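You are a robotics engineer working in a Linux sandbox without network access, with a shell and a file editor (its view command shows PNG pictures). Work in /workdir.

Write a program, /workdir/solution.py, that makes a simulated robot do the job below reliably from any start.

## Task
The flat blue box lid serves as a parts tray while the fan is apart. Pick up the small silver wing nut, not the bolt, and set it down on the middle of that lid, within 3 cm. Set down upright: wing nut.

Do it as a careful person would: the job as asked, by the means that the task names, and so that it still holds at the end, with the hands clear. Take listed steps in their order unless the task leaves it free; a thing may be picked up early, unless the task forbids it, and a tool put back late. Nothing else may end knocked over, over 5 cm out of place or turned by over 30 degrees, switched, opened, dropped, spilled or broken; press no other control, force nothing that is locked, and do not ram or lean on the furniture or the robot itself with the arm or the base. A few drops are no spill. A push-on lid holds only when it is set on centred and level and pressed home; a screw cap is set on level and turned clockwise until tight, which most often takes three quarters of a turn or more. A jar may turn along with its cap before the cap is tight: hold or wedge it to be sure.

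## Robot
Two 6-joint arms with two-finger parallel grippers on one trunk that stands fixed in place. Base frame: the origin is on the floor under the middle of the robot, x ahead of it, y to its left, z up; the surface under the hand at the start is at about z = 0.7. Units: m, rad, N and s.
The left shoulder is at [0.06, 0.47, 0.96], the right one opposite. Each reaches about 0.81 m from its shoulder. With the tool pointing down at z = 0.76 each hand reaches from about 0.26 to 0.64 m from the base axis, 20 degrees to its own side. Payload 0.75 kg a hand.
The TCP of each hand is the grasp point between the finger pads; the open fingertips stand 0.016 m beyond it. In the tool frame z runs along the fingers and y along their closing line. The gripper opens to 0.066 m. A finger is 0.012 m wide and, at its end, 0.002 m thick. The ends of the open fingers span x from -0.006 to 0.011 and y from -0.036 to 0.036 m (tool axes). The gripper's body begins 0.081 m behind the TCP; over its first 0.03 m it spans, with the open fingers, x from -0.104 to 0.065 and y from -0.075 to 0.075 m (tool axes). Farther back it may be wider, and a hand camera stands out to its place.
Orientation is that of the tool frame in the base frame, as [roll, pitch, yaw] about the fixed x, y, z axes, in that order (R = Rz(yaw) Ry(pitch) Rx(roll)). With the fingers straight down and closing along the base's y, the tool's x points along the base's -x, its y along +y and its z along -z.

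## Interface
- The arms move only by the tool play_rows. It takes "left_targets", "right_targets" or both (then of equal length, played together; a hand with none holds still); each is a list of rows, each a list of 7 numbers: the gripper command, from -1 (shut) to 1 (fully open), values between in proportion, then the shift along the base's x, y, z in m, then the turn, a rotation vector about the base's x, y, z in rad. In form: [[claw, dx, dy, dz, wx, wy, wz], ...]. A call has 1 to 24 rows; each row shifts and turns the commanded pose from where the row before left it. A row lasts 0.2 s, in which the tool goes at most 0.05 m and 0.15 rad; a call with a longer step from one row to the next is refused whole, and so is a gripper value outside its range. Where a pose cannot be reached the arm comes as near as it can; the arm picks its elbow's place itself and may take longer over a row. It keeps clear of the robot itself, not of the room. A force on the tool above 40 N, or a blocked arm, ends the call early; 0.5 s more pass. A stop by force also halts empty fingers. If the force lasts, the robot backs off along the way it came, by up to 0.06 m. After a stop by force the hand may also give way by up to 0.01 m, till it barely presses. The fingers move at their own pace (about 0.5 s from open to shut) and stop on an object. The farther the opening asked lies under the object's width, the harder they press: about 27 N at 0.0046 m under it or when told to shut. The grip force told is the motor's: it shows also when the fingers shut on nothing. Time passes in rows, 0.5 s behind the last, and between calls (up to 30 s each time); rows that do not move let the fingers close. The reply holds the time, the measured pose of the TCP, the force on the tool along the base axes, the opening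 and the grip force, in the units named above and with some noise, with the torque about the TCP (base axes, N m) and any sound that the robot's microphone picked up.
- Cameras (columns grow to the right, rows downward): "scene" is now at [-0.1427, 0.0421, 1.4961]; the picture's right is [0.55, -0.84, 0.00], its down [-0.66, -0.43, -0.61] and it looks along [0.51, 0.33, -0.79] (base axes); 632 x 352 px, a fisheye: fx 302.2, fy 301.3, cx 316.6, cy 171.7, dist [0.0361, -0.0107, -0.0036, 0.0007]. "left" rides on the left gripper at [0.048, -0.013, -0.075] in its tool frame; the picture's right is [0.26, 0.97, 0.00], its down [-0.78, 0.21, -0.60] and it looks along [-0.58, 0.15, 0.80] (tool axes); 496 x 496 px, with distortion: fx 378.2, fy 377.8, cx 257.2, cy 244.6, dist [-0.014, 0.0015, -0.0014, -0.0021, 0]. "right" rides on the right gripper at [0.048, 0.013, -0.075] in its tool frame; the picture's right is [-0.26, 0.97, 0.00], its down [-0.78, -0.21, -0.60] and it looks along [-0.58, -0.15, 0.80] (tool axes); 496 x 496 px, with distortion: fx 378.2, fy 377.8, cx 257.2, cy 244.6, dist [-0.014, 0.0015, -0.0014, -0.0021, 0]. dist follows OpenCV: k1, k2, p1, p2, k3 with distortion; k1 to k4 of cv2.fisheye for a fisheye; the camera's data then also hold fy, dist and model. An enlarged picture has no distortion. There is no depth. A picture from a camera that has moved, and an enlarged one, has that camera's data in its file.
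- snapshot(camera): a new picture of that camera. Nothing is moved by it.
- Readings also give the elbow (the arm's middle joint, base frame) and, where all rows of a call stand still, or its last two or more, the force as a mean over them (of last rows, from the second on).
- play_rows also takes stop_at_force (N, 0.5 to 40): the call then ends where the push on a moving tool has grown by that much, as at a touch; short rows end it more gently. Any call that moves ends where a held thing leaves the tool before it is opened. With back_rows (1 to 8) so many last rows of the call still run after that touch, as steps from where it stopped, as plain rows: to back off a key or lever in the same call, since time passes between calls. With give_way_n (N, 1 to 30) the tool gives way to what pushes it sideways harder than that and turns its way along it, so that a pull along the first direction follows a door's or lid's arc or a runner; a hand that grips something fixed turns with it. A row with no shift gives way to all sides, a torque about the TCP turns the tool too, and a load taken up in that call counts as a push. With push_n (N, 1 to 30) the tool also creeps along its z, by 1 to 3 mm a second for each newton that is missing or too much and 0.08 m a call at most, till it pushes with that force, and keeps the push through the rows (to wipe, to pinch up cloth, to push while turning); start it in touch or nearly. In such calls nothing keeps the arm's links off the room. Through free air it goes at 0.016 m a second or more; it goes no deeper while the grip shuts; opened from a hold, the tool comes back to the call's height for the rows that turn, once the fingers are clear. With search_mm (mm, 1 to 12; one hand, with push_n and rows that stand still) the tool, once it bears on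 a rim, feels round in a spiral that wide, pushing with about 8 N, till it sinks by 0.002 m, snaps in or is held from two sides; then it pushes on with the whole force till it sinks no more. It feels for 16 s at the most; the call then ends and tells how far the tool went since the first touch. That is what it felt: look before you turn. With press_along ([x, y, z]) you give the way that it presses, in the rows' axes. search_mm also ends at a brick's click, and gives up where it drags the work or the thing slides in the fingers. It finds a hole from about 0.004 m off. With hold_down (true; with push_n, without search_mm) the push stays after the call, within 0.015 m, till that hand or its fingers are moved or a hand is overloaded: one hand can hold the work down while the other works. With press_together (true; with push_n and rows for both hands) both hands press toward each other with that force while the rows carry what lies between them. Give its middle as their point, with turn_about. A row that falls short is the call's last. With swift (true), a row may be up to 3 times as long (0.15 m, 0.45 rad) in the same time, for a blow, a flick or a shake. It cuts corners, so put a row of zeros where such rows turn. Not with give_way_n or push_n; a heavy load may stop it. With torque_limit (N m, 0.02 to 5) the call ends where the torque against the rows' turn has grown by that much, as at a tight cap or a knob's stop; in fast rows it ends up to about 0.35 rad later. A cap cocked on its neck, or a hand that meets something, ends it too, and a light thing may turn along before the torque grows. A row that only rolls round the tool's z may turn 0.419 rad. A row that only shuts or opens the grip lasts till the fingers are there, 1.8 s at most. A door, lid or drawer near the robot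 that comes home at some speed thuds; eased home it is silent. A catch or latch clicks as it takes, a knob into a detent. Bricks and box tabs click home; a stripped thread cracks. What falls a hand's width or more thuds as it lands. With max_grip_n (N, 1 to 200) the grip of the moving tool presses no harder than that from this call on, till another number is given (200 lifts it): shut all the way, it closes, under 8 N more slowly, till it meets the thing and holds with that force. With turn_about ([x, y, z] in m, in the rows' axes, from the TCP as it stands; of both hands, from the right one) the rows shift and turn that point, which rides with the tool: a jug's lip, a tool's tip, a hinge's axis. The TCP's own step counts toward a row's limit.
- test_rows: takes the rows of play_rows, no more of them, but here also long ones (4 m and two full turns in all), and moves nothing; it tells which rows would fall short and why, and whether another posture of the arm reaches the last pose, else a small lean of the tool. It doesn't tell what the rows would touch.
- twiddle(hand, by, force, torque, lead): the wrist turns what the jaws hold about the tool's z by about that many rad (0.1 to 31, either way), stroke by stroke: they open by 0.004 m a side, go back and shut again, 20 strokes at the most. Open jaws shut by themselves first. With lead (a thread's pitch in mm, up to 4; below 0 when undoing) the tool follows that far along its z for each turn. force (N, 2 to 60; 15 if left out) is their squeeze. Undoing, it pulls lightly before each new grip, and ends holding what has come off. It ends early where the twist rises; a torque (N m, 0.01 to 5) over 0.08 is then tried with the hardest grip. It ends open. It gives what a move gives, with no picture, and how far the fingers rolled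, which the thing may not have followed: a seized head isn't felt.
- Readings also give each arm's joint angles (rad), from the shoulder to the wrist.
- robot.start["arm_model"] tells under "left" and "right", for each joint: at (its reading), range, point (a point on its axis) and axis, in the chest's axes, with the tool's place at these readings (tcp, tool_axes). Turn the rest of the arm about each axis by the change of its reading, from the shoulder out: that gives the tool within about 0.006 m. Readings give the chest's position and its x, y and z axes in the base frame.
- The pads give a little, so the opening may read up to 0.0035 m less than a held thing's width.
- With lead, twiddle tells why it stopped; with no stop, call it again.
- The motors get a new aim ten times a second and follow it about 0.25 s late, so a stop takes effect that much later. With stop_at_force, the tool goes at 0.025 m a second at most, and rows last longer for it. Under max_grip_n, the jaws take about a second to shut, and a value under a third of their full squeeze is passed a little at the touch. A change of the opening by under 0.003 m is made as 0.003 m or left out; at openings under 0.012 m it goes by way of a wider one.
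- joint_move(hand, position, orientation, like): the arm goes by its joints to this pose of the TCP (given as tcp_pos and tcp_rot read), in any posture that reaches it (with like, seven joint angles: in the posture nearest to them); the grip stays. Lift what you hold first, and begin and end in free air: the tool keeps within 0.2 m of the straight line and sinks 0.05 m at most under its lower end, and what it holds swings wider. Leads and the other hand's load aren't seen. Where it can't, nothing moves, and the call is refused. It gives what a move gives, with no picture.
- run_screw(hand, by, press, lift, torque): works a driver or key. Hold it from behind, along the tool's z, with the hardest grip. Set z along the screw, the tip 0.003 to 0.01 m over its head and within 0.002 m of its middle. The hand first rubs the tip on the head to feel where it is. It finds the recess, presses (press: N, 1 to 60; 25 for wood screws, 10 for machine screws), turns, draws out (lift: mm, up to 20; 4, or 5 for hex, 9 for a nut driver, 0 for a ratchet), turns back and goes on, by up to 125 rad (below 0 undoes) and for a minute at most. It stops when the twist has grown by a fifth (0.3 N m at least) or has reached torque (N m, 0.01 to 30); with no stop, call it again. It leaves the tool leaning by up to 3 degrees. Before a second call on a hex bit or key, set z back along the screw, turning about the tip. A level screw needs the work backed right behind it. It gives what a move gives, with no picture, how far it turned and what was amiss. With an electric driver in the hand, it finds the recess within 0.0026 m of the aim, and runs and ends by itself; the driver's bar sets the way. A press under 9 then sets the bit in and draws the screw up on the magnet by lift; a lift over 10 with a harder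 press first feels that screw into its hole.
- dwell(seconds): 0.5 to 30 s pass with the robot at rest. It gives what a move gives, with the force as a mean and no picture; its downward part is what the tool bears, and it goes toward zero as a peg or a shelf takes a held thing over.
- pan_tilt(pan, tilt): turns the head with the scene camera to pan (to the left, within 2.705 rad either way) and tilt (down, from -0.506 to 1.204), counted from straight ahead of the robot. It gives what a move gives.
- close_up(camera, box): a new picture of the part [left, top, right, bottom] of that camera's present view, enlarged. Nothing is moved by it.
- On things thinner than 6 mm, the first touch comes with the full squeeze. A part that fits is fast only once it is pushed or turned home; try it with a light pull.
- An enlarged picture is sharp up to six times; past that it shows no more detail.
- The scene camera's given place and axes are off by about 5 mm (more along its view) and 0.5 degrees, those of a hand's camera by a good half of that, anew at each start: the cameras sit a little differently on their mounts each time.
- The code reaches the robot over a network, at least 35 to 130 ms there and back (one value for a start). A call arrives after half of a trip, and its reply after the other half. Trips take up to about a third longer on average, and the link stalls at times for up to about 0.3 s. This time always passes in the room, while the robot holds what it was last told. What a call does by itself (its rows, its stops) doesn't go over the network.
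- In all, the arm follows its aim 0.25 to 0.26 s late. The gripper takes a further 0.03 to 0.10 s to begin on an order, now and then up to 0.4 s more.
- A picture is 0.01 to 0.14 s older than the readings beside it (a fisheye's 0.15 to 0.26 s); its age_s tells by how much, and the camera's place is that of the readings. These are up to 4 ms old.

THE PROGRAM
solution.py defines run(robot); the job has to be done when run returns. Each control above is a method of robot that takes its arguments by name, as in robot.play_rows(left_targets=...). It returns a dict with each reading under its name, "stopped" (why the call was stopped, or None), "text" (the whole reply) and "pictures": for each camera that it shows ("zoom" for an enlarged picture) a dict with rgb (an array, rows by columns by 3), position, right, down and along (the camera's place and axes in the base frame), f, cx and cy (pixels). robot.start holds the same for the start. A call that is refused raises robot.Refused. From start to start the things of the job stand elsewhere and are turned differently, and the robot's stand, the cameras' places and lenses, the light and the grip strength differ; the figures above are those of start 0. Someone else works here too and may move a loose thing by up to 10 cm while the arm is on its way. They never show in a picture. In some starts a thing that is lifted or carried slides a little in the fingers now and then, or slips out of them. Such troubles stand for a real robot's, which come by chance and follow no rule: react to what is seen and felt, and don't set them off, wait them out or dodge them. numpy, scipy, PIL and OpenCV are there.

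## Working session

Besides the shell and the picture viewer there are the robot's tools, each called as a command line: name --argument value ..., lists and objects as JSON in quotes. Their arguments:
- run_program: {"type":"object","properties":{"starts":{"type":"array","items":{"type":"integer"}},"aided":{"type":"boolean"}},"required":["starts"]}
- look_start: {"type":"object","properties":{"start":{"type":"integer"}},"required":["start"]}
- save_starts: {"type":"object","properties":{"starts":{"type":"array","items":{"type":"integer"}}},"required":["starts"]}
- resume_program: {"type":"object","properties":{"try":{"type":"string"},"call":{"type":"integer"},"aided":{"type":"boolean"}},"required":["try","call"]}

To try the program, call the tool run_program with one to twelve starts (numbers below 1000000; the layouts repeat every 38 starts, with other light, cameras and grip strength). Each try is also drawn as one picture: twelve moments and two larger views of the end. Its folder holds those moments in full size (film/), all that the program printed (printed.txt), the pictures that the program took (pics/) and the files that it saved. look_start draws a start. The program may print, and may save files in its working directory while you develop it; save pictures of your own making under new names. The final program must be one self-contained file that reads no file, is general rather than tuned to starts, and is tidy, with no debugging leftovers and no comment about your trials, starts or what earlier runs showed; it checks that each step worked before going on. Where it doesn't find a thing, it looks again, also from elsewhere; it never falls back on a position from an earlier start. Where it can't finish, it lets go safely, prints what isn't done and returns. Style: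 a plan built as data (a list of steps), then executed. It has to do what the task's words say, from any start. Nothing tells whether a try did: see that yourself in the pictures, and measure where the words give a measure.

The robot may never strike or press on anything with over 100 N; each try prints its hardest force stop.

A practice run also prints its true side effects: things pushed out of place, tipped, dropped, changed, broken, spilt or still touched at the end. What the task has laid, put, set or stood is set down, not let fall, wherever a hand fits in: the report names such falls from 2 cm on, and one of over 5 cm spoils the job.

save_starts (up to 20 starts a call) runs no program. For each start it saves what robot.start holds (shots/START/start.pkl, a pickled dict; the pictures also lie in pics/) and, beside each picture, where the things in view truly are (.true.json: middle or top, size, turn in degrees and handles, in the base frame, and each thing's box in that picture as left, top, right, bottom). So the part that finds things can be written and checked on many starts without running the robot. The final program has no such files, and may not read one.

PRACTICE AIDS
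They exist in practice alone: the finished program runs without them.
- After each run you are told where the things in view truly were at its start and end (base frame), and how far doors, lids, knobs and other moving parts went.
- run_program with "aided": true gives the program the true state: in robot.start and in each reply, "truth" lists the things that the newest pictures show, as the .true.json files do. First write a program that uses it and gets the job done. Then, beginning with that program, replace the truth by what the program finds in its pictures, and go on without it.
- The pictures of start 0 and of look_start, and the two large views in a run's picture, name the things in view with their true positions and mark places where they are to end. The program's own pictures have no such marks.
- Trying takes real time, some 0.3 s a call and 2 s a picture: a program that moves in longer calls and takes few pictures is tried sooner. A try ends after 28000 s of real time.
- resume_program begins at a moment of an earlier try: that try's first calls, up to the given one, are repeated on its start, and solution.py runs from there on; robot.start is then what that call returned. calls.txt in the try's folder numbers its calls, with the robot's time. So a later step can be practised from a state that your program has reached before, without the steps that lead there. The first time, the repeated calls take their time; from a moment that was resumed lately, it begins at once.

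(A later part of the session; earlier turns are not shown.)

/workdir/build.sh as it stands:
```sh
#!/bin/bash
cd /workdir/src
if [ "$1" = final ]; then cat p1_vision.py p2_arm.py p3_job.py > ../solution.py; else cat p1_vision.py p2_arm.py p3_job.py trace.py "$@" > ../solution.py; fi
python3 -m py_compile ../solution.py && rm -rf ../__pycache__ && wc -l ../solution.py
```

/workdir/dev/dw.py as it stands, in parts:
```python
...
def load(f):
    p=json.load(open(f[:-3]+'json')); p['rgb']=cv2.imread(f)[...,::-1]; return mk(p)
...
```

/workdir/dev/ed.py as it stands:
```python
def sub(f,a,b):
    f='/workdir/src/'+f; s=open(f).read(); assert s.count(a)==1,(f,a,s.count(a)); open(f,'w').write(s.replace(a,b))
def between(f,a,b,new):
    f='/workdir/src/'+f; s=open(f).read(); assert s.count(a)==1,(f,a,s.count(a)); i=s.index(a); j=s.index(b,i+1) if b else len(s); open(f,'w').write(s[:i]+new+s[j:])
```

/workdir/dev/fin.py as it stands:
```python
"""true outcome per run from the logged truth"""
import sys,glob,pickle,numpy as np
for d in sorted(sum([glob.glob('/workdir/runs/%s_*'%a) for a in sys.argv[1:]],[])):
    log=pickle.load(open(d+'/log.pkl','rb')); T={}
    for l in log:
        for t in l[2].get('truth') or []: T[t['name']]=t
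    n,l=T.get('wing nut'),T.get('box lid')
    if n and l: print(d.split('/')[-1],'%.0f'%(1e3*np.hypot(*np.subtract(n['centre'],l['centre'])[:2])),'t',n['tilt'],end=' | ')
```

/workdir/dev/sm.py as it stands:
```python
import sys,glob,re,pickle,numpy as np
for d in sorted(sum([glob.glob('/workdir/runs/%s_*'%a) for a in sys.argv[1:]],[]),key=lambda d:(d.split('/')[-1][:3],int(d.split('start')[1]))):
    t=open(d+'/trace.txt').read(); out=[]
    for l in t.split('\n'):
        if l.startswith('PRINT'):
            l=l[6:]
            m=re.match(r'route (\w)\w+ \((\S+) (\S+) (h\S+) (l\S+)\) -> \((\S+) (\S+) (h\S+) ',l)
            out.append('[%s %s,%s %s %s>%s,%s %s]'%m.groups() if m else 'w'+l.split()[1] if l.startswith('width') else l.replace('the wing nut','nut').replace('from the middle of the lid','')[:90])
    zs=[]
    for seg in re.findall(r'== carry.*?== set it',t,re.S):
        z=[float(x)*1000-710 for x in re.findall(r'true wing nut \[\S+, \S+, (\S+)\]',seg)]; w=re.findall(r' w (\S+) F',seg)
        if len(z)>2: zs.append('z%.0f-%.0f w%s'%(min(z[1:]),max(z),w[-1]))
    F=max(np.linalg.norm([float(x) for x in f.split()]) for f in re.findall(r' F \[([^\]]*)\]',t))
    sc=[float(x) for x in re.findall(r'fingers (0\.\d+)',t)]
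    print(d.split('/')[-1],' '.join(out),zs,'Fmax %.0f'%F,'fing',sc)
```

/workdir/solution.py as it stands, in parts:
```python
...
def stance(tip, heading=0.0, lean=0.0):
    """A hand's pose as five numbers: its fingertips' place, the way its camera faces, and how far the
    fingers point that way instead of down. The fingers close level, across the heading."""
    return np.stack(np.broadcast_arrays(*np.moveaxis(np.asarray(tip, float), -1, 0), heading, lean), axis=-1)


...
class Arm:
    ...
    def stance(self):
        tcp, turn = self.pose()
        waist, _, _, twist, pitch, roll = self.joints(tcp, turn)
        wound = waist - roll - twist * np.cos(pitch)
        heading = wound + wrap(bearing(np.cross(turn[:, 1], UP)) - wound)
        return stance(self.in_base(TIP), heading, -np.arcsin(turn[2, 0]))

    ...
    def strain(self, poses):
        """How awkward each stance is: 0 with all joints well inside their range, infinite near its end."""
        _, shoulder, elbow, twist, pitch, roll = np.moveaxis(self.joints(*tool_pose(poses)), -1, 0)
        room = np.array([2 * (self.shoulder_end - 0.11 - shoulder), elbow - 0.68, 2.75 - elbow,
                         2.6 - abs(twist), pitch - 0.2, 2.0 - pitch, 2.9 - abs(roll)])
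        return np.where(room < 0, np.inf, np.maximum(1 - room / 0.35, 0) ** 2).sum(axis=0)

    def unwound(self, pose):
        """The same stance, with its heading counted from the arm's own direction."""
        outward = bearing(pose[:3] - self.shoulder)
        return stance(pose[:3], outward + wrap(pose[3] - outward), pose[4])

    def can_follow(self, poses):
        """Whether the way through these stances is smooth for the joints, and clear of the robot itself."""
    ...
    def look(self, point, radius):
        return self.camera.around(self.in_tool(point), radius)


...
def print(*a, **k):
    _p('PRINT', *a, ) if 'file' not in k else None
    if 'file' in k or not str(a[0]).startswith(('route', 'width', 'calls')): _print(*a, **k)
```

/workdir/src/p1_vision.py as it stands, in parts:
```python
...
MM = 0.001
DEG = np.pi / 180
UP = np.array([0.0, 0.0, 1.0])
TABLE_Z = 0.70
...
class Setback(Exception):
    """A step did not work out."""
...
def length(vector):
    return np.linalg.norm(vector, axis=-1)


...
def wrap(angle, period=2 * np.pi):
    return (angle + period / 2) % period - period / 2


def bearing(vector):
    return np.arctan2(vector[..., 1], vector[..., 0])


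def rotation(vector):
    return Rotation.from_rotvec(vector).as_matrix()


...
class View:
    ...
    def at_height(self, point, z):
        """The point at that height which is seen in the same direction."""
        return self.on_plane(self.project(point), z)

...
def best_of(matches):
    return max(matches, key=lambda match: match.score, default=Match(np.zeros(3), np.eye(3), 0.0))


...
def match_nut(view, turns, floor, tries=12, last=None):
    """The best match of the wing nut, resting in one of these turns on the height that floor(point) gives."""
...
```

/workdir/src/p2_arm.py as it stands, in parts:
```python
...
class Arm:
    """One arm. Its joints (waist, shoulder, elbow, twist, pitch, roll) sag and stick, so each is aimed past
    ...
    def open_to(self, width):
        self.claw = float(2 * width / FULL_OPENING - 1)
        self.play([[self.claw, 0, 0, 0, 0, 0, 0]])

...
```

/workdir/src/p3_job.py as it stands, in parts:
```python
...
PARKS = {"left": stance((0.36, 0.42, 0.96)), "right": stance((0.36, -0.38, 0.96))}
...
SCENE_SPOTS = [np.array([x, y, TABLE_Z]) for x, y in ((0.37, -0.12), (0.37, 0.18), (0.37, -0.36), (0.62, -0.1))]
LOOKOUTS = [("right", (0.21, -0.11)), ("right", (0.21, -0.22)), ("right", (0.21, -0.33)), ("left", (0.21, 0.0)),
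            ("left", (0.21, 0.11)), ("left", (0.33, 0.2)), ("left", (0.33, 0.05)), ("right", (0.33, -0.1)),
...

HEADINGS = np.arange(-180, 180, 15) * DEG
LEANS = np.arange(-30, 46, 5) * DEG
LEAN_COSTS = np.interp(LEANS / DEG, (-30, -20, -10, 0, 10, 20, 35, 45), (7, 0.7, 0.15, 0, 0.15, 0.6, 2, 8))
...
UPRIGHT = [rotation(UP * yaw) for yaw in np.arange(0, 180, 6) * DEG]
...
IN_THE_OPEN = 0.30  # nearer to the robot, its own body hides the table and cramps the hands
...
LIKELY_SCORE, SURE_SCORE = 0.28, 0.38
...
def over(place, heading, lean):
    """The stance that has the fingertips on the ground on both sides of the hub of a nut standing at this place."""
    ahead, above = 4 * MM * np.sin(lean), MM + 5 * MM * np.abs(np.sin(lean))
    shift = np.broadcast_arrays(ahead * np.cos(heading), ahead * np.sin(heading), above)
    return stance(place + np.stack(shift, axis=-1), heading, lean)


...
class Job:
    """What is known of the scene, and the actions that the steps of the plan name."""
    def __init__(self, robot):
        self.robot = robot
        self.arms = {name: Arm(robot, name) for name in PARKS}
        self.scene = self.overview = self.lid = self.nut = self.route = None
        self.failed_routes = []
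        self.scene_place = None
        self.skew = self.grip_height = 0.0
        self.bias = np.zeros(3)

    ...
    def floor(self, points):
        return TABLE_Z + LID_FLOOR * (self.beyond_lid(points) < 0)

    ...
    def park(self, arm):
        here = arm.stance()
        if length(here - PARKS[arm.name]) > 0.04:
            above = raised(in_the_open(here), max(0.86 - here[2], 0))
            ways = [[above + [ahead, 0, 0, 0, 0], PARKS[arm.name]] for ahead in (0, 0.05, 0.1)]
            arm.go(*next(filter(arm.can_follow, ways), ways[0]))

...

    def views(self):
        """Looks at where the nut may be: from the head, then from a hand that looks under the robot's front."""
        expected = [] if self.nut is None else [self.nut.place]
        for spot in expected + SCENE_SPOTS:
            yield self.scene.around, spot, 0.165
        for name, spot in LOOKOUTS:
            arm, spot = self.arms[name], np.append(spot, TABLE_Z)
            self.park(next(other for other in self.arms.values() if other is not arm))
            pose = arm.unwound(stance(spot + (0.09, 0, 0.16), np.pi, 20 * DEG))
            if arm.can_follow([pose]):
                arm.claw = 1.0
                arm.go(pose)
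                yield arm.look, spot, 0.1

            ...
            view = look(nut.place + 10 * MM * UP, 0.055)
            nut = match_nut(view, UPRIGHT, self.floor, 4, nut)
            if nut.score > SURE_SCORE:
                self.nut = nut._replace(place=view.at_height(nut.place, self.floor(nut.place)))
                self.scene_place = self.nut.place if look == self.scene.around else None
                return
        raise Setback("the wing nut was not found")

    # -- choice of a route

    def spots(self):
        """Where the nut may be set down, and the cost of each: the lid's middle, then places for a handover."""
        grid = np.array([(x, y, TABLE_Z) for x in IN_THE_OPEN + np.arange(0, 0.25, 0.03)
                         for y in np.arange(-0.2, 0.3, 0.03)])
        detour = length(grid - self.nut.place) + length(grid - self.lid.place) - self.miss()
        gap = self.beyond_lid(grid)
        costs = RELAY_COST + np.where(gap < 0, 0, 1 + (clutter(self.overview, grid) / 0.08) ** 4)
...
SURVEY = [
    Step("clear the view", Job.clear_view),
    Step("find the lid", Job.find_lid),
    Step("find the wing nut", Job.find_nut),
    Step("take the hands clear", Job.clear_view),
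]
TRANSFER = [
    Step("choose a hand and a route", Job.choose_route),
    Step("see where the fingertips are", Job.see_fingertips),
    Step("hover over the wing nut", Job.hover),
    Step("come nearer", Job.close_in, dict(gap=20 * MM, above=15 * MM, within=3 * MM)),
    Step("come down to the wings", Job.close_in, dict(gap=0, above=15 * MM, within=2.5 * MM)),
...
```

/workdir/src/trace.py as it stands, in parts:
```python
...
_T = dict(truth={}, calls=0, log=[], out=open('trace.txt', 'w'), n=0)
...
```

```bash
cd /workdir/dev; cat > /tmp/e.py <<'EOF'
from ed import *
f='p3_job.py'
between(f,'LOOKOUTS = [','\nHEADINGS =','''HAND_SPOTS = [np.array([x, y, TABLE_Z]) for x in (0.21, 0.34) for y in (-0.11, 0, -0.22, 0.11, -0.33, 0.22)]
''')
between(f,'    def views(self):','    # -- choice of a route','''    def examine(self, look, spot, radius):
        """The best match of the nut near that spot. A likely one is checked in a closer picture."""
        nut = match_nut(look(spot, radius), UPRIGHT, self.floor)
        if nut.score < LIKELY_SCORE:
            return nut
        view = look(nut.place + 10 * MM * UP, 0.055)
        nut = match_nut(view, UPRIGHT, self.floor, 4, nut)
        return nut._replace(place=view.at_height(nut.place, self.floor(nut.place)))

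    def take_lookout(self, spot):
        """Bring a hand to where its camera sees that spot past the robot's front. Gives the arm, if one can."""
        poses = stance(spot + 0.16 * UP - 0.09 * level(HEADINGS), HEADINGS, 20 * DEG)
        cramped = (np.maximum(IN_THE_OPEN - poses[:, 0], 0) / 0.03) ** 2
        options = [(cost + length((arm.unwound(pose) - arm.stance()) * [2, 2, 2, 0.1, 0]), arm, arm.unwound(pose))
                   for arm in self.arms.values() for pose, cost in zip(poses, arm.strain(poses) + cramped) if cost < 5]
        for _, arm, pose in sorted(options, key=lambda option: option[0]):
            self.park(next(other for other in self.arms.values() if other is not arm))
            if arm.can_follow([pose]):
                arm.claw = 1.0
                arm.go(pose)
                return arm
        return None

    def find_nut(self):
        """Look from the head, then from the hands: first where the robot's front hides the table from the head."""
        known, glimpses = [] if self.nut is None else [self.nut.place], []
        for spot in known + SCENE_SPOTS:
            glimpses.append(self.examine(self.scene.around, spot, 0.165))
            if glimpses[-1].score > SURE_SCORE:
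                self.nut, self.scene_place = glimpses[-1], glimpses[-1].place
                return
        likeliest = (known + [best_of(glimpses).place])[0]
        for spot in sorted(HAND_SPOTS, key=lambda spot: (spot[0], abs(spot[1] - likeliest[1]))):
            spot = spot + (0, 0.04 * (self.failed_searches % 3 - 1) * bool(self.failed_searches), 0)
            arm = self.take_lookout(spot)
            nut = arm and self.examine(arm.look, spot, 0.1)
            if nut and nut.score > SURE_SCORE:
                self.nut, self.scene_place = nut, None
                return
        self.failed_searches += 1
        raise Setback("the wing nut was not found")

''')
sub(f,'            spot = spot + (0, 0.04 * (self.failed_searches % 3 - 1) * bool(self.failed_searches), 0)\n','            spot = spot + (0, 0.11 * wrap(self.failed_searches / 3, 1), 0)\n')
sub(f,'        self.failed_routes = []\n','        self.failed_routes, self.failed_searches = [], 0\n')
sub(f,'''    ahead, above = 4 * MM * np.sin(lean), MM + 5 * MM * np.abs(np.sin(lean))
    shift = np.broadcast_arrays(ahead * np.cos(heading), ahead * np.sin(heading), above)
    return stance(place + np.stack(shift, axis=-1), heading, lean)
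''','''    slant = np.sin(lean)[..., None]
    return stance(place + 4 * MM * slant * level(heading) + (1 + 5 * np.abs(slant)) * MM * UP, heading, lean)
''')
sub('p1_vision.py','def rotation(vector):','''def level(angle):
    """The level unit vector of that bearing."""
    return np.stack([np.cos(angle), np.sin(angle), np.zeros_like(angle)], axis=-1)


def rotation(vector):''')
EOF
python3 /tmp/e.py; cd ..; ./build.sh final; cd dev; cat > b11.py <<'EOF'
import sys,pickle; sys.path[:0]=['/workdir','/workdir/dev']; sys.dont_write_bytecode=True
from solution import *
np.set_printoptions(precision=3,suppress=True,linewidth=200)
class R:
    def __init__(s,st): s.start=st
    def test_rows(s,**k): return {'text':'every row is in reach'}
j=Job(R(pickle.load(open('../shots/0/start.pkl','rb'))))
for a in j.arms.values():
    a.cur=PARKS[a.name]; a.stance=lambda a=a: a.cur
    def go(*p,a=a,**k): a.cur=p[-1]
    a.go=go
for y0 in (0,-0.2):
  for spot in sorted(HAND_SPOTS, key=lambda spot: (spot[0], abs(spot[1] - y0))):
    a=j.take_lookout(spot); print(spot[:2], a and (a.name,a.cur[:3],a.cur[3:]/DEG))
print(over(np.array([.3,0,.7]),np.float64(1.0),np.float64(.3)), over(np.array([.3,0,.7]),HEADINGS[:,None],LEANS).shape)
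EOF
python3 b11.py
```

```text
898 ../solution.pyTraceback (most recent call last):
  File "/tmp/e.py", line 1, in <module>
    from ed import *
ModuleNotFoundError: No module named 'ed'
Traceback (most recent call last):
  File "/workdir/dev/b11.py", line 13, in <module>
    for spot in sorted(HAND_SPOTS, key=lambda spot: (spot[0], abs(spot[1] - y0))):
                       ^^^^^^^^^^
NameError: name 'HAND_SPOTS' is not defined. Did you mean: 'SCENE_SPOTS'?
```

```bash
cd /workdir/dev; PYTHONPATH=. python3 /tmp/e.py; cd ..; ./build.sh final; cd dev; python3 b11.py
```

```text
915 ../solution.py
[0.21 0.  ] ('right', array([ 0.297, -0.023,  0.86 ]), array([165.,  20.]))
[ 0.21 -0.11] ('right', array([ 0.297, -0.087,  0.86 ]), array([195.,  20.]))
[0.21 0.11] ('left', array([0.297, 0.133, 0.86 ]), array([-165.,   20.]))
[ 0.21 -0.22] ('right', array([ 0.297, -0.243,  0.86 ]), array([165.,  20.]))
[0.21 0.22] ('left', array([0.297, 0.243, 0.86 ]), array([-165.,   20.]))
[ 0.21 -0.33] ('right', array([ 0.297, -0.353,  0.86 ]), array([165.,  20.]))
[0.34 0.  ] ('right', array([ 0.34, -0.09,  0.86]), array([90., 20.]))
[ 0.34 -0.11] ('right', array([ 0.34, -0.2 ,  0.86]), array([90., 20.]))
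[0.34 0.11] ('right', array([0.34, 0.02, 0.86]), array([90., 20.]))
[ 0.34 -0.22] ('right', array([ 0.317, -0.133,  0.86 ]), array([-75.,  20.]))
[0.34 0.22] ('left', array([0.34, 0.31, 0.86]), array([-90.,  20.]))
[ 0.34 -0.33] ('right', array([ 0.317, -0.417,  0.86 ]), array([75., 20.]))
[ 0.21 -0.22] ('right', array([ 0.297, -0.243,  0.86 ]), array([165.,  20.]))
[ 0.21 -0.11] ('right', array([ 0.297, -0.133,  0.86 ]), array([165.,  20.]))
[ 0.21 -0.33] ('right', array([ 0.297, -0.353,  0.86 ]), array([165.,  20.]))
[0.21 0.  ] ('right', array([ 0.297, -0.023,  0.86 ]), array([165.,  20.]))
[0.21 0.11] ('left', array([0.297, 0.133, 0.86 ]), array([-165.,   20.]))
[0.21 0.22] ('left', array([0.3 , 0.22, 0.86]), array([-180.,   20.]))
[ 0.34 -0.22] ('right', array([ 0.34, -0.31,  0.86]), array([90., 20.]))
[ 0.34 -0.11] ('right', array([ 0.34, -0.2 ,  0.86]), array([90., 20.]))
[ 0.34 -0.33] ('right', array([ 0.317, -0.243,  0.86 ]), array([-75.,  20.]))
[0.34 0.  ] ('right', array([ 0.317, -0.087,  0.86 ]), array([75., 20.]))
[0.34 0.11] ('right', array([0.317, 0.023, 0.86 ]), array([75., 20.]))
[0.34 0.22] ('left', array([0.34, 0.31, 0.86]), array([-90.,  20.]))
[0.301 0.001 0.702 1.    0.3  ] (24, 16, 5)
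```

```bash
cd /workdir/dev; python3 - <<'EOF'
import json,numpy as np
from collections import defaultdict
G=defaultdict(list)
for s in range(38):
    t={}
    for c in ['scene','left','right']:
        for th in json.load(open(f'../shots/{s}/pics/000_{c}.true.json'))['things']: t.setdefault(th['name'],th)
    for n,th in t.items():
        c=th.get('centre') or th.get('top'); sz=th.get('size')
        if c is None or sz is None: continue
        top=c[2]+sz[2]/2 if 'centre' in th else c[2]
        r=np.hypot(sz[0],sz[1])/2
        d=np.hypot(max(0.28-c[0],c[0]-0.45,0),max(-0.42-c[1],c[1]-0.42,0))-r
        if top>0.80 and d<0.05 and c[2]>0.7: G[n].append((s,round(top,2),c[:2],[round(x,2) for x in sz]))
for n,v in G.items(): print(n,len(v),v[:3])
print(json.load(open('../shots/0/pics/000_scene.true.json'))['things'][0], [t['name'] for t in json.load(open('../shots/0/pics/000_scene.true.json'))['things']])
EOF
```

```text
washing up bowl 5 [(1, 0.85, [0.74, 0.14], [0.36, 0.32, 0.15]), (2, 0.85, [0.74, 0.14], [0.36, 0.32, 0.15]), (3, 0.85, [0.74, 0.14], [0.36, 0.32, 0.15])]
{'name': 'wing nut', 'centre': [0.384, -0.197, 0.71], 'size': [0.038, 0.012, 0.019], 'yaw': 129.0, 'tilt': 0, 'foot_top_z': [0.7, 0.719]} ['wing nut', 'box lid', 'bolt', 'paint brush', 'sponge']
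```

```bash
cd /workdir; ./build.sh
```

```text
989 ../solution.py
```

run_program --starts '[71,63,64,65,66,67,68,69,70,72,73,74]' --aided true

```text
start 71: the program ran to its end; ended at 106 s after 92 calls; force stops 0; side effects: none; picture: runs/019_start71/film.png
truly, at the start (base frame, m): box lid middle [0.54, 0.002, 0.712], turned -127.0 degrees; bolt middle [0.339, -0.226, 0.709], turned -135.0 degrees; sponge middle [0.541, -0.35, 0.716]; paint brush middle [0.339, -0.382, 0.708], turned -40.0 degrees
truly, at the end (base frame, m): wing nut middle [0.53, 0.003, 0.729], turned -132.0 degrees; box lid middle [0.537, 0.003, 0.712], turned -127.0 degrees; paint brush middle [0.339, -0.382, 0.708], turned -40.0 degrees; bolt middle [0.339, -0.226, 0.709], turned -135.0 degrees; sponge middle [0.541, -0.35, 0.716]; small smoke-grey fan impeller middle [0.337, -0.757, 0.738], turned -135.0 degrees
Done: the wing nut stands 6 mm from the middle of the lid.

start 63: the program ran to its end; ended at 94 s after 162 calls; force stops 0; side effects: none; picture: runs/019_start63/film.png
truly, at the start (base frame, m): box lid middle [0.433, 0.089, 0.712], turned 96.0 degrees; bolt middle [0.5, -0.17, 0.709], turned -90.0 degrees; paint brush middle [0.61, -0.28, 0.708], turned 5.0 degrees; sponge middle [0.73, -0.115, 0.716]
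truly, at the end (base frame, m): wing nut middle [0.433, 0.094, 0.729], turned 65.0 degrees; box lid middle [0.427, 0.092, 0.712], turned 96.0 degrees; bolt middle [0.5, -0.17, 0.709], turned -90.0 degrees; paint brush middle [0.61, -0.28, 0.708], turned 5.0 degrees; fourth rim clip of the small front guard middle [0.697, -0.473, 0.779], turned to 70.0 degrees (shut 0.0, open 70.0)
truly, parts that move: fourth rim clip of the small front guard turns from 0 (shut) to 70 (open) degrees: 70 at the start, 70 to 70 on the way, 70 at the end
Could not hover over the wing nut: the wing nut is not where it was.
Done: the wing nut stands 7 mm from the middle of the lid.

start 64: the program ran to its end; ended at 111 s after 110 calls; force stops 0; side effects: none; picture: runs/019_start64/film.png
truly, at the start (base frame, m): wing nut middle [0.329, -0.152, 0.71], turned 39.0 degrees; box lid middle [0.463, 0.052, 0.712], turned -7.0 degrees; bolt middle [0.55, -0.17, 0.709], turned -90.0 degrees; paint brush middle [0.66, -0.28, 0.708], turned 5.0 degrees
truly, at the end (base frame, m): wing nut middle [0.465, 0.053, 0.729], turned 120.0 degrees; box lid middle [0.462, 0.051, 0.712], turned -6.0 degrees; bolt middle [0.55, -0.17, 0.709], turned -90.0 degrees; paint brush middle [0.66, -0.28, 0.708], turned 5.0 degrees; fourth rim clip of the small front guard middle [0.747, -0.473, 0.779], turned to 70.0 degrees (shut 0.0, open 70.0)
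truly, parts that move: fourth rim clip of the small front guard turns from 0 (shut) to 70 (open) degrees: 70 at the start, 70 to 70 on the way, 70 at the end
Done: the wing nut stands 4 mm from the middle of the lid.

start 65: the program ran to its end; ended at 127 s after 128 calls; force stops 0; side effects: none; picture: runs/019_start65/film.png
truly, at the start (base frame, m): wing nut middle [0.425, -0.044, 0.71], turned 5.0 degrees; box lid middle [0.366, 0.205, 0.712], turned -3.0 degrees; bolt middle [0.5, -0.12, 0.709], turned -90.0 degrees; paint brush middle [0.61, -0.23, 0.708], turned 5.0 degrees
truly, at the end (base frame, m): wing nut middle [0.381, 0.218, 0.729], turned -31.0 degrees; box lid middle [0.37, 0.21, 0.712], turned -3.0 degrees; fourth rim clip of the small front guard middle [0.697, -0.423, 0.779], turned to 70.0 degrees (shut 0.0, open 70.0); paint brush middle [0.61, -0.23, 0.708], turned 5.0 degrees; bolt middle [0.5, -0.12, 0.709], turned -90.0 degrees
truly, parts that move: fourth rim clip of the small front guard turns from 0 (shut) to 70 (open) degrees: 70 at the start, 70 to 70 on the way, 70 at the end
Done: the wing nut stands 12 mm from the middle of the lid.

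start 66: the program ran to its end; ended at 137 s after 141 calls; force stops 0; side effects: none; picture: runs/019_start66/film.png
truly, at the start (base frame, m): wing nut middle [0.312, -0.074, 0.71], turned 9.0 degrees; box lid middle [0.324, 0.235, 0.712], turned -176.0 degrees; bolt middle [0.45, -0.12, 0.709], turned -90.0 degrees; paint brush middle [0.56, -0.23, 0.708], turned 5.0 degrees; washing up bowl middle [0.79, 0.19, 0.775], turned -90.0 degrees; sponge middle [0.68, -0.065, 0.716]
truly, at the end (base frame, m): wing nut middle [0.33, 0.229, 0.729], turned 13.0 degrees; box lid middle [0.326, 0.229, 0.712], turned -176.0 degrees; fourth rim clip of the small front guard middle [0.647, -0.423, 0.779], turned to 70.0 degrees (shut 0.0, open 70.0); paint brush middle [0.56, -0.23, 0.708], turned 5.0 degrees; bolt middle [0.45, -0.12, 0.709], turned -90.0 degrees
truly, parts that move: fourth rim clip of the small front guard turns from 0 (shut) to 70 (open) degrees: 70 at the start, 70 to 70 on the way, 70 at the end
Done: the wing nut stands 2 mm from the middle of the lid.

start 67: the program ran to its end; ended at 66 s after 64 calls; force stops 0; side effects: none; picture: runs/019_start67/film.png
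truly, at the start (base frame, m): box lid middle [0.333, 0.088, 0.712], turned -116.0 degrees; bolt middle [0.4, -0.22, 0.709], turned -90.0 degrees; paint brush middle [0.51, -0.33, 0.708], turned 5.0 degrees; sponge middle [0.63, -0.165, 0.716]; washing up bowl middle [0.74, 0.09, 0.775], turned -90.0 degrees
truly, at the end (base frame, m): wing nut middle [0.337, 0.086, 0.729], turned -92.0 degrees; box lid middle [0.334, 0.089, 0.712], turned -116.0 degrees; paint brush middle [0.51, -0.33, 0.708], turned 5.0 degrees; bolt middle [0.4, -0.22, 0.709], turned -90.0 degrees; sponge middle [0.63, -0.165, 0.716]
truly, parts that move: fourth rim clip of the small front guard turns from 0 (shut) to 70 (open) degrees: 70 at the start, 70 to 70 on the way, 70 at the end
Done: the wing nut stands 5 mm from the middle of the lid.

start 68: the program ran to its end; ended at 157 s after 155 calls; force stops 0; side effects: none; picture: runs/019_start68/film.png
truly, at the start (base frame, m): box lid middle [0.454, 0.122, 0.712], turned -87.0 degrees; bolt middle [0.45, -0.17, 0.709], turned -90.0 degrees; paint brush middle [0.56, -0.28, 0.708], turned 5.0 degrees; sponge middle [0.68, -0.115, 0.716]
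truly, at the end (base frame, m): wing nut middle [0.452, 0.124, 0.729], turned -16.0 degrees; box lid middle [0.452, 0.123, 0.712], turned -87.0 degrees; paint brush middle [0.56, -0.28, 0.708], turned 5.0 degrees; bolt middle [0.45, -0.17, 0.709], turned -90.0 degrees; fourth rim clip of the small front guard middle [0.647, -0.473, 0.779], turned to 70.0 degrees (shut 0.0, open 70.0)
truly, parts that move: fourth rim clip of the small front guard turns from 0 (shut) to 70 (open) degrees: 70 at the start, 70 to 70 on the way, 70 at the end
Done: the wing nut stands 2 mm from the middle of the lid.

start 69: the program ran to its end; ended at 122 s after 118 calls; force stops 0; side effects: none; picture: runs/019_start69/film.png
truly, at the start (base frame, m): box lid middle [0.346, 0.118, 0.712], turned 127.0 degrees; bolt middle [0.45, -0.17, 0.709], turned -90.0 degrees; paint brush middle [0.56, -0.28, 0.708], turned 5.0 degrees; sponge middle [0.68, -0.115, 0.716]; washing up bowl middle [0.79, 0.14, 0.775], turned -90.0 degrees
truly, at the end (base frame, m): wing nut middle [0.346, 0.119, 0.729], turned -150.0 degrees; box lid middle [0.345, 0.119, 0.712], turned 127.0 degrees; paint brush middle [0.56, -0.28, 0.708], turned 5.0 degrees; bolt middle [0.45, -0.17, 0.709], turned -90.0 degrees; fourth rim clip of the small front guard middle [0.647, -0.473, 0.779], turned to 70.0 degrees (shut 0.0, open 70.0)
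truly, parts that move: fourth rim clip of the small front guard turns from 0 (shut) to 70 (open) degrees: 70 at the start, 70 to 70 on the way, 70 at the end
Done: the wing nut stands 1 mm from the middle of the lid.

start 70: the program ran to its end; ended at 127 s after 119 calls; force stops 0; side effects: none; picture: runs/019_start70/film.png
truly, at the start (base frame, m): wing nut middle [0.406, -0.136, 0.71], turned 75.0 degrees; box lid middle [0.364, 0.134, 0.712], turned -10.0 degrees; bolt middle [0.45, -0.17, 0.709], turned -90.0 degrees; paint brush middle [0.56, -0.28, 0.708], turned 5.0 degrees; sponge middle [0.68, -0.115, 0.716]; washing up bowl middle [0.79, 0.14, 0.775], turned -90.0 degrees
truly, at the end (base frame, m): wing nut middle [0.374, 0.128, 0.729], turned 78.0 degrees; box lid middle [0.368, 0.129, 0.712], turned -10.0 degrees; paint brush middle [0.56, -0.28, 0.708], turned 5.0 degrees; fourth rim clip of the small front guard middle [0.647, -0.473, 0.779], turned to 70.0 degrees (shut 0.0, open 70.0); bolt middle [0.45, -0.17, 0.709], turned -90.0 degrees
truly, parts that move: fourth rim clip of the small front guard turns from 0 (shut) to 70 (open) degrees: 70 at the start, 70 to 70 on the way, 70 at the end
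Done: the wing nut stands 6 mm from the middle of the lid.

start 72: the program ran to its end; ended at 141 s after 132 calls; force stops 0; side effects: none; picture: runs/019_start72/film.png
truly, at the start (base frame, m): wing nut middle [0.289, -0.205, 0.71], turned 144.0 degrees; box lid middle [0.371, 0.152, 0.712], turned 4.0 degrees; bolt middle [0.45, -0.22, 0.709], turned -90.0 degrees; paint brush middle [0.56, -0.33, 0.708], turned 5.0 degrees; sponge middle [0.68, -0.165, 0.716]; washing up bowl middle [0.79, 0.09, 0.775], turned -90.0 degrees
truly, at the end (base frame, m): wing nut middle [0.371, 0.155, 0.729], turned 75.0 degrees; box lid middle [0.37, 0.153, 0.712], turned 4.0 degrees; bolt middle [0.45, -0.22, 0.709], turned -90.0 degrees; paint brush middle [0.56, -0.33, 0.708], turned 5.0 degrees; fourth rim clip of the small front guard middle [0.647, -0.523, 0.779], turned to 70.0 degrees (shut 0.0, open 70.0)
truly, parts that move: fourth rim clip of the small front guard turns from 0 (shut) to 70 (open) degrees: 70 at the start, 70 to 70 on the way, 70 at the end
Done: the wing nut stands 2 mm from the middle of the lid.

start 73: the program ran to its end; ended at 105 s after 105 calls; force stops 0; side effects: none; picture: runs/019_start73/film.png
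truly, at the start (base frame, m): box lid middle [0.44, 0.157, 0.712], turned -77.0 degrees; bolt middle [0.55, -0.17, 0.709], turned -90.0 degrees; paint brush middle [0.66, -0.28, 0.708], turned 5.0 degrees; sponge middle [0.78, -0.115, 0.716]
truly, at the end (base frame, m): wing nut middle [0.44, 0.154, 0.729], turned 91.0 degrees; box lid middle [0.441, 0.156, 0.712], turned -77.0 degrees; bolt middle [0.55, -0.17, 0.709], turned -90.0 degrees; paint brush middle [0.66, -0.28, 0.708], turned 5.0 degrees; fourth rim clip of the small front guard middle [0.747, -0.473, 0.779], turned to 70.0 degrees (shut 0.0, open 70.0)
truly, parts that move: fourth rim clip of the small front guard turns from 0 (shut) to 70 (open) degrees: 70 at the start, 70 to 70 on the way, 70 at the end
Done: the wing nut stands 2 mm from the middle of the lid.

start 74: the program ran to its end; ended at 229 s after 312 calls; force stops 0; side effects: none; picture: runs/019_start74/film.png
truly, at the start (base frame, m): wing nut middle [0.305, -0.024, 0.71], turned -13.0 degrees; box lid middle [0.368, 0.183, 0.712], turned 2.0 degrees; bolt middle [0.45, -0.17, 0.709], turned -90.0 degrees; paint brush middle [0.56, -0.28, 0.708], turned 5.0 degrees; sponge middle [0.68, -0.115, 0.716]
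truly, at the end (base frame, m): wing nut middle [0.377, 0.181, 0.729], turned -103.0 degrees; box lid middle [0.374, 0.181, 0.712], turned 2.0 degrees; paint brush middle [0.56, -0.28, 0.708], turned 5.0 degrees; bolt middle [0.45, -0.17, 0.709], turned -90.0 degrees; fourth rim clip of the small front guard middle [0.647, -0.473, 0.779], turned to 70.0 degrees (shut 0.0, open 70.0)
truly, parts that move: fourth rim clip of the small front guard turns from 0 (shut) to 70 (open) degrees: 70 at the start, 70 to 70 on the way, 70 at the end
Could not hover over the wing nut: the wing nut is not where it was.
Could not put the fingers round the hub: the left arm was stopped: out of reach.
Done: the wing nut stands 3 mm from the middle of the lid.
```

```bash
cd /workdir/dev; python3 sm.py 019 | cut -c1-420; python3 fin.py 019; grep -n -B14 -A8 "out of reach'" ../runs/019_start74/trace.txt | cut -c1-200 | head -50
```

```text
019_start63 [r 0.261,-0.154 h100 l35>0.426,0.094 h60] Could not hover over nut: nut is not where it was. [r 0.255,-0.074 h112 l35>0.426,0.094 h60] w11.7 Done: nut stands 7 mm . calls 162 ['z37-40 w11.7'] Fmax 30 fing [0.39]
019_start64 [r 0.341,-0.147 h39 l5>0.330,0.010 h45] w11.8 [l 0.328,0.010 h-137 l15>0.474,0.059 h-60] w11.8 Done: nut stands 4 mm . calls 110 ['z37-40 w11.8', 'z40-44 w11.8'] Fmax 26 fing [0.43, 0.46]
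019_start65 [r 0.421,-0.051 h4 l10>0.301,-0.020 h-30] w11.8 [l 0.301,-0.016 h-30 l5>0.365,0.200 h-30] w11.8 Done: nut stands 12 mm . calls 128 ['z41-43 w11.8', 'z40-42 w11.8'] Fmax 29 fing [0.4, 0.46]
019_start66 [r 0.311,-0.075 h8 l5>0.300,0.010 h15] w11.9 [l 0.298,0.010 h15 l0>0.324,0.237 h15] w11.9 Done: nut stands 2 mm . calls 141 ['z39-40 w11.9', 'z40-43 w11.9'] Fmax 24 fing [0.32, 0.44, 0.45]
019_start67 [r 0.302,-0.198 h8 l-20>0.324,0.085 h-90] w11.7 Done: nut stands 5 mm . calls 64 ['z41-45 w11.7'] Fmax 27 fing [0.41]
019_start68 [r 0.251,-0.113 h-39 l0>0.360,-0.020 h-30] w11.5 [l 0.359,-0.023 h-210 l-10>0.449,0.117 h-195] w11.5 Done: nut stands 2 mm . calls 155 ['z37-41 w11.5', 'z37-44 w11.5'] Fmax 26 fing [0.34, 0.42]
019_start69 [r 0.270,-0.151 h28 l5>0.330,0.010 h30] w11.8 [l 0.329,0.008 h-152 l0>0.342,0.122 h-150] w11.8 Done: nut stands 1 mm . calls 118 ['z37-41 w11.8', 'z41-43 w11.8'] Fmax 26 fing [0.39, 0.44]
019_start70 [r 0.404,-0.125 h75 l15>0.300,0.071 h75] w11.7 [l 0.305,0.066 h72 l0>0.366,0.140 h75] w11.7 Done: nut stands 6 mm . calls 119 ['z38-41 w11.7', 'z41-42 w11.7'] Fmax 28 fing [0.31, 0.38, 0.42]
019_start71 [r 0.232,-0.003 h145 l35>0.538,0.002 h45] w11.7 Done: nut stands 6 mm . calls 92 ['z38-47 w11.7'] Fmax 27 fing [0.43]
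019_start72 [r 0.277,-0.207 h144 l15>0.300,0.071 h75] w11.8 [l 0.307,0.071 h-104 l0>0.366,0.152 h-105] w11.6 Done: nut stands 2 mm . calls 132 ['z27-37 w11.4', 'z38-43 w11.6'] Fmax 23 fing [0.41, 0.4]
019_start73 [r 0.336,-0.140 h-50 l-15>0.390,0.011 h-90] w11.8 [l 0.394,0.010 h91 l-10>0.443,0.143 h90] w11.8 Done: nut stands 2 mm . calls 105 ['z36-39 w11.8', 'z41-41 w11.8'] Fmax 30 fing [0.39, 0.47]
019_start74 [l 0.309,-0.024 h-11 l10>0.375,0.183 h-0] Could not hover over nut: nut is not where it was. [l 0.213,0.000 h-183 l15>0.374,0.184 h-180] Could not put the fingers round the hub: the left arm was stopped: out of reach. [r 0.212,0.001 h165 l20>0.300,0.101 h75] w11.7 [l 0.305,0.103 h-106 l0>0.375,0.183 h-105] w11.7 Done: nut stands 3 mm . calls 312 ['z37-41 w11.7', 'z41-41 w11.7'] Fmax 28 fing [0.44, 0.35]
019_start63 6 t 0 | 019_start64 4 t 0 | 019_start65 14 t 0 | 019_start66 4 t 0 | 019_start67 4 t 0 | 019_start68 1 t 0 | 019_start69 1 t 0 | 019_start70 6 t 0 | 019_start71 7 t 0 | 019_start72 2 t 0 | 019_start73 2 t 0 | 019_start74 3 t 0 | 106-   #82 nut 0.53 [205.8  -4.   -5.3] yaw 163 tilt 2.0 px/mm 5.9 cpu 0.2 ([0.213, -0.002, 0.71], -14.0, 0)
107-== put the fingers round the hub #82
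108-      #83 l n2 tip [212.5  -7.6  15.9] w 30.0 F [-6.9 17.4  4.8] t 61.4  
109-      #84 l n2 tip [210.6  -3.9  11.4] w 30.0 F [ 1.9 -2.9  1.9] t 62.5  
110-      #85 l n2 tip [212.1  -7.4  12.6] w 30.0 F [-5.6 13.6  4.8] t 63.5  
111-      #86 l n2 tip [210.9  -4.1   9.8] w 30.0 F [ 1.2 -4.2  3.9] t 64.4  
112-      #87 l n2 tip [213.3  -6.7   7.9] w 30.0 F [-7.5 17.9  5.3] t 65.4  
113-      #88 l n2 tip [212.1  -4.5   6.2] w 30.0 F [ 3.2 -3.1  4.7] t 66.3  
114-      #89 l n2 tip [211.4  -6.9   4.8] w 30.0 F [-3.5 11.4  5.7] t 67.3  
115-      #90 l n2 tip [213.2  -7.3   2.8] w 30.0 F [-4.   9.5  5.4] t 68.2  
116-      #91 l n2 tip [213.6  -7.9   2.4] w 30.0 F [-3.3  8.3  6.8] t 69.2  
117-      #92 l n2 tip [213.7  -7.8   2.5] w 30.0 F [0.2 2.6 6.9] t 70.1  
118-      #93 l n2 tip [213.7  -7.8   2.5] w 30.0 F [-3.1  8.4  8.2] t 71.1  
119-      #94 l n2 tip [213.7  -7.9   2.5] w 29.7 F [-2.1  8.6  8.2] t 72.0  ["left hand out of reach, approached as far as the arm can: row 2 (row 2: the arm would meet the robot's body; short by 0.0
120:!! Setback('the left arm was stopped: out of reach')
121-PRINT Could not put the fingers round the hub: the left arm was stopped: out of reach.
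122-      #95 l n1 tip [213.7  -7.9   2.5] w 29.7 F [-3.6  7.8  8.6] t 72.8  
123-      #96 l n15 tip [294.4  -2.4  47.2] w 30.0 F [-12.6  20.4   3.8] t 76.3  
124-== clear the view #96
125-      #97 test every row is in reach
126-      #98 l n24 tip [343.7 301.3 239.7] w 30.0 F [12.5 -7.6 -0.1] t 81.7  
127-      #99 l n8 tip [360.1 420.2 267.1] w 30.0 F [-0.1 -1.  -8.1] t 83.8  
128-      #100 test every row is in reach
```

```bash
cd /workdir/dev; cat sm.py; awk '/== grip the hub/{c++} c==1' ../runs/019_start72/trace.txt | cut -c1-150 | head -42
```

```text
import sys,glob,re,pickle,numpy as np
for d in sorted(sum([glob.glob('/workdir/runs/%s_*'%a) for a in sys.argv[1:]],[]),key=lambda d:(d.split('/')[-1][:3],int(d.split('start')[1]))):
    t=open(d+'/trace.txt').read(); out=[]
    for l in t.split('\n'):
        if l.startswith('PRINT'):
            l=l[6:]
            m=re.match(r'route (\w)\w+ \((\S+) (\S+) (h\S+) (l\S+)\) -> \((\S+) (\S+) (h\S+) ',l)
            out.append('[%s %s,%s %s %s>%s,%s %s]'%m.groups() if m else 'w'+l.split()[1] if l.startswith('width') else l.replace('the wing nut','nut').replace('from the middle of the lid','')[:90])
    zs=[]
    for seg in re.findall(r'== carry.*?== set it',t,re.S):
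        z=[float(x)*1000-710 for x in re.findall(r'true wing nut \[\S+, \S+, (\S+)\]',seg)]; w=re.findall(r' w (\S+) F',seg)
        if len(z)>2: zs.append('z%.0f-%.0f w%s'%(min(z[1:]),max(z),w[-1]))
    F=max(np.linalg.norm([float(x) for x in f.split()]) for f in re.findall(r' F \[([^\]]*)\]',t))
    sc=[float(x) for x in re.findall(r'fingers (0\.\d+)',t)]
    print(d.split('/')[-1],' '.join(out),zs,'Fmax %.0f'%F,'fing',sc)
== grip the hub #34
      #35 r n1 tip [ 289.6 -199.2    1.6] w 11.8 F [-8.1 -7.2  7.2] t 35.1  
                     true wing nut [0.29, -0.203, 0.71] 143.0 1
PRINT width 11.8 bias [12.1  7.6 -0. ]
== carry the wing nut over the lid #35
      #36 r n3 tip [ 289.1 -198.    41.2] w 11.6 F [  8.3   7.1 -11.2] t 36.3  
                     true wing nut [0.29, -0.202, 0.747] 144.0 1
      #37 r n2 tip [ 298.2 -198.3   41.2] w 11.6 F [-9.2 -7.9  3.7] t 37.3  
                     true wing nut [0.299, -0.202, 0.747] 144.0 1
      #38 r n4 tip [ 303.2 -143.8   41.1] w 11.6 F [-7.  -8.7  5.9] t 38.7  
                     true wing nut [0.304, -0.148, 0.747] 131.0 1
      #39 r n4 tip [305.1 -87.2  39.4] w 11.6 F [-5.5 -8.5  5.6] t 40.3  
                     true wing nut [0.306, -0.092, 0.742] 117.0 1
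      #40 r n4 tip [306.9 -34.6  41. ] w 11.4 F [ -8.2 -12.8   4.5] t 41.8  
                     true wing nut [0.309, -0.04, 0.741] 104.0 1
      #41 r n4 tip [308.3  24.1  42.2] w 11.4 F [ -8.7 -16.    3.8] t 43.2  
                     true wing nut [0.311, 0.018, 0.742] 90.0 2
      #42 r n4 tip [310.7  79.7  37.8] w 11.4 F [-10.2 -20.8   3.7] t 44.6  
                     true wing nut [0.314, 0.073, 0.737] 77.0 2
== set it down #42
      #43 r n2 tip [313.9  77.5  35.2] w 11.4 F [-3.8 -6.8  3.8] t 45.6  
                     true wing nut [0.317, 0.071, 0.734] 76.0 2
      #44 r n2 tip [311.7  78.3  32.3] w 11.4 F [-2.4 -4.7  5.3] t 46.6  
                     true wing nut [0.314, 0.072, 0.731] 77.0 2
      #45 r n2 tip [313.6  78.7  30.2] w 11.4 F [2.9 2.7 4.6] t 47.6  
                     true wing nut [0.316, 0.073, 0.729] 77.0 1
      #46 r n2 tip [312.9  78.8  30. ] w 11.4 F [ -4.4 -12.1   7.4] t 48.6  
                     true wing nut [0.316, 0.072, 0.729] 77.0 1
      #47 r n2 tip [312.8  79.   29.9] w 11.4 F [ -7.4 -15.2   7.5] t 49.7  
                     true wing nut [0.316, 0.073, 0.729] 77.0 1
      #48 r n2 tip [312.8  79.   29.8] w 11.5 F [5.9 8.7 9.9] t 50.7  
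                     true wing nut [0.316, 0.072, 0.729] 77.0 0
      #49 r n1 tip [312.8  79.   29.8] w 11.5 F [0.3 0.1 7.3] t 51.5  
                     true wing nut [0.316, 0.073, 0.729] 77.0 1
== let go and withdraw #49
      #50 r n1 tip [312.9  78.8  29.6] w 30.5 F [0.7 0.7 4.2] t 52.3  
                     true wing nut [0.316, 0.073, 0.729] 77.0 0
      #51 r n6 tip [314.3  80.3  85. ] w 30.5 F [-0.6  0.3 -9.4] t 54.1  
== clear the view #51
      #52 test every row is in reach
      #53 r n17 tip [ 362.3 -379.7  271.2] w 30.5 F [ 2.9  0.7 -9.5] t 58.3  
== find the lid #53
```

```bash
cd /workdir; cat src/t_under.py; cat > src/t_drop.py <<'EOF'

# ---- development test: let the nut fall during the carry
import random as _rd
_D = dict(left=3, count=None)
_carry, _go = Job.carry, Arm.go
def _carry2(self):
    _D['count'] = _rd.randint(1, 5) if _D['left'] else None
    try: _carry(self)
    finally: _D['count'] = None
def _go2(self, *a, **k):
    _go(self, *a, **k)
    if _D['count'] is not None:
        _D['count'] -= 1
        if _D['count'] == 0:
            _D['left'] -= 1
            self.open_to(20 * MM); self.open_to(0)
            t = _T['truth']['wing nut']; print('DROPPED', t['centre'], t['tilt'], 'from', self.stance()[:3] * 1000)
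Arm.go = _go2
TRANSFER[:] = [s._replace(action=_carry2) if s.action is _carry else s for s in TRANSFER]
_find = Job.find_nut
def _find2(self):
    if _T['truth'].get('wing nut', {}).get('tilt', 0) > 20: raise SystemExit
    _find(self)
SURVEY[:] = [s._replace(action=_find2) if s.action is _find else s for s in SURVEY]
_run2 = run
def run(robot):
    try: _run2(robot)
    except SystemExit: print('TIPPED')
EOF
./build.sh t_drop.py
```

```text
_run0=_run
def _run(robot):
    """dev: first put the nut under the plate, then run the program."""
    job=Job(robot); execute(job,SURVEY); arm=job.arms['right']
    k=int(round(job.lid.place[1]*1e4))%3
    x,h,l=[(0.172,180,45),(0.19,0,-30),(0.182,180,35)][k]
    best=None
    for hh in (0,np.pi):
        pick=arm.unwound(over(job.nut.place,bearing(job.nut.turn[:,0])+hh,l*DEG)); drop=arm.unwound(over(np.array([x,-0.15,.7]),h*DEG,l*DEG))
        if arm.can_follow([*way_in(pick),pick,*way_out(pick,.04),in_the_open(raised(drop,.04)),*way_out(drop,.04)[::-1],drop]): best=Route(arm,pick,drop)
    if best is None: print('no setup'); return
    job.route=best; drop=best.drop
    if not execute(job,TRANSFER[1:7]): return job.let_go()
    dz=job.grip_height-(drop[2]-.7)
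    arm.go(*way_out(arm.stance(),.04),*way_out(raised(drop,dz),.04)[::-1],raised(drop,dz+.012),within=3*MM)
    arm.lower_to_touch(drop[:3]-.02*UP); job.withdraw(); job.clear_view()
    print('SETUP',x,h,l,_T['truth']['wing nut']['centre'],_T['truth']['wing nut']['yaw'],_T['truth']['wing nut']['tilt'])
    robot.start={**robot.start,**{k:v for k,v in arm.reply.items() if k!='pictures'}}
    j2=Job.__new__(Job); j2.__dict__.update(job.__dict__); j2.nut=None
    globals()['Job']=lambda r: j2
    _run0(robot)
1017 ../solution.py
```

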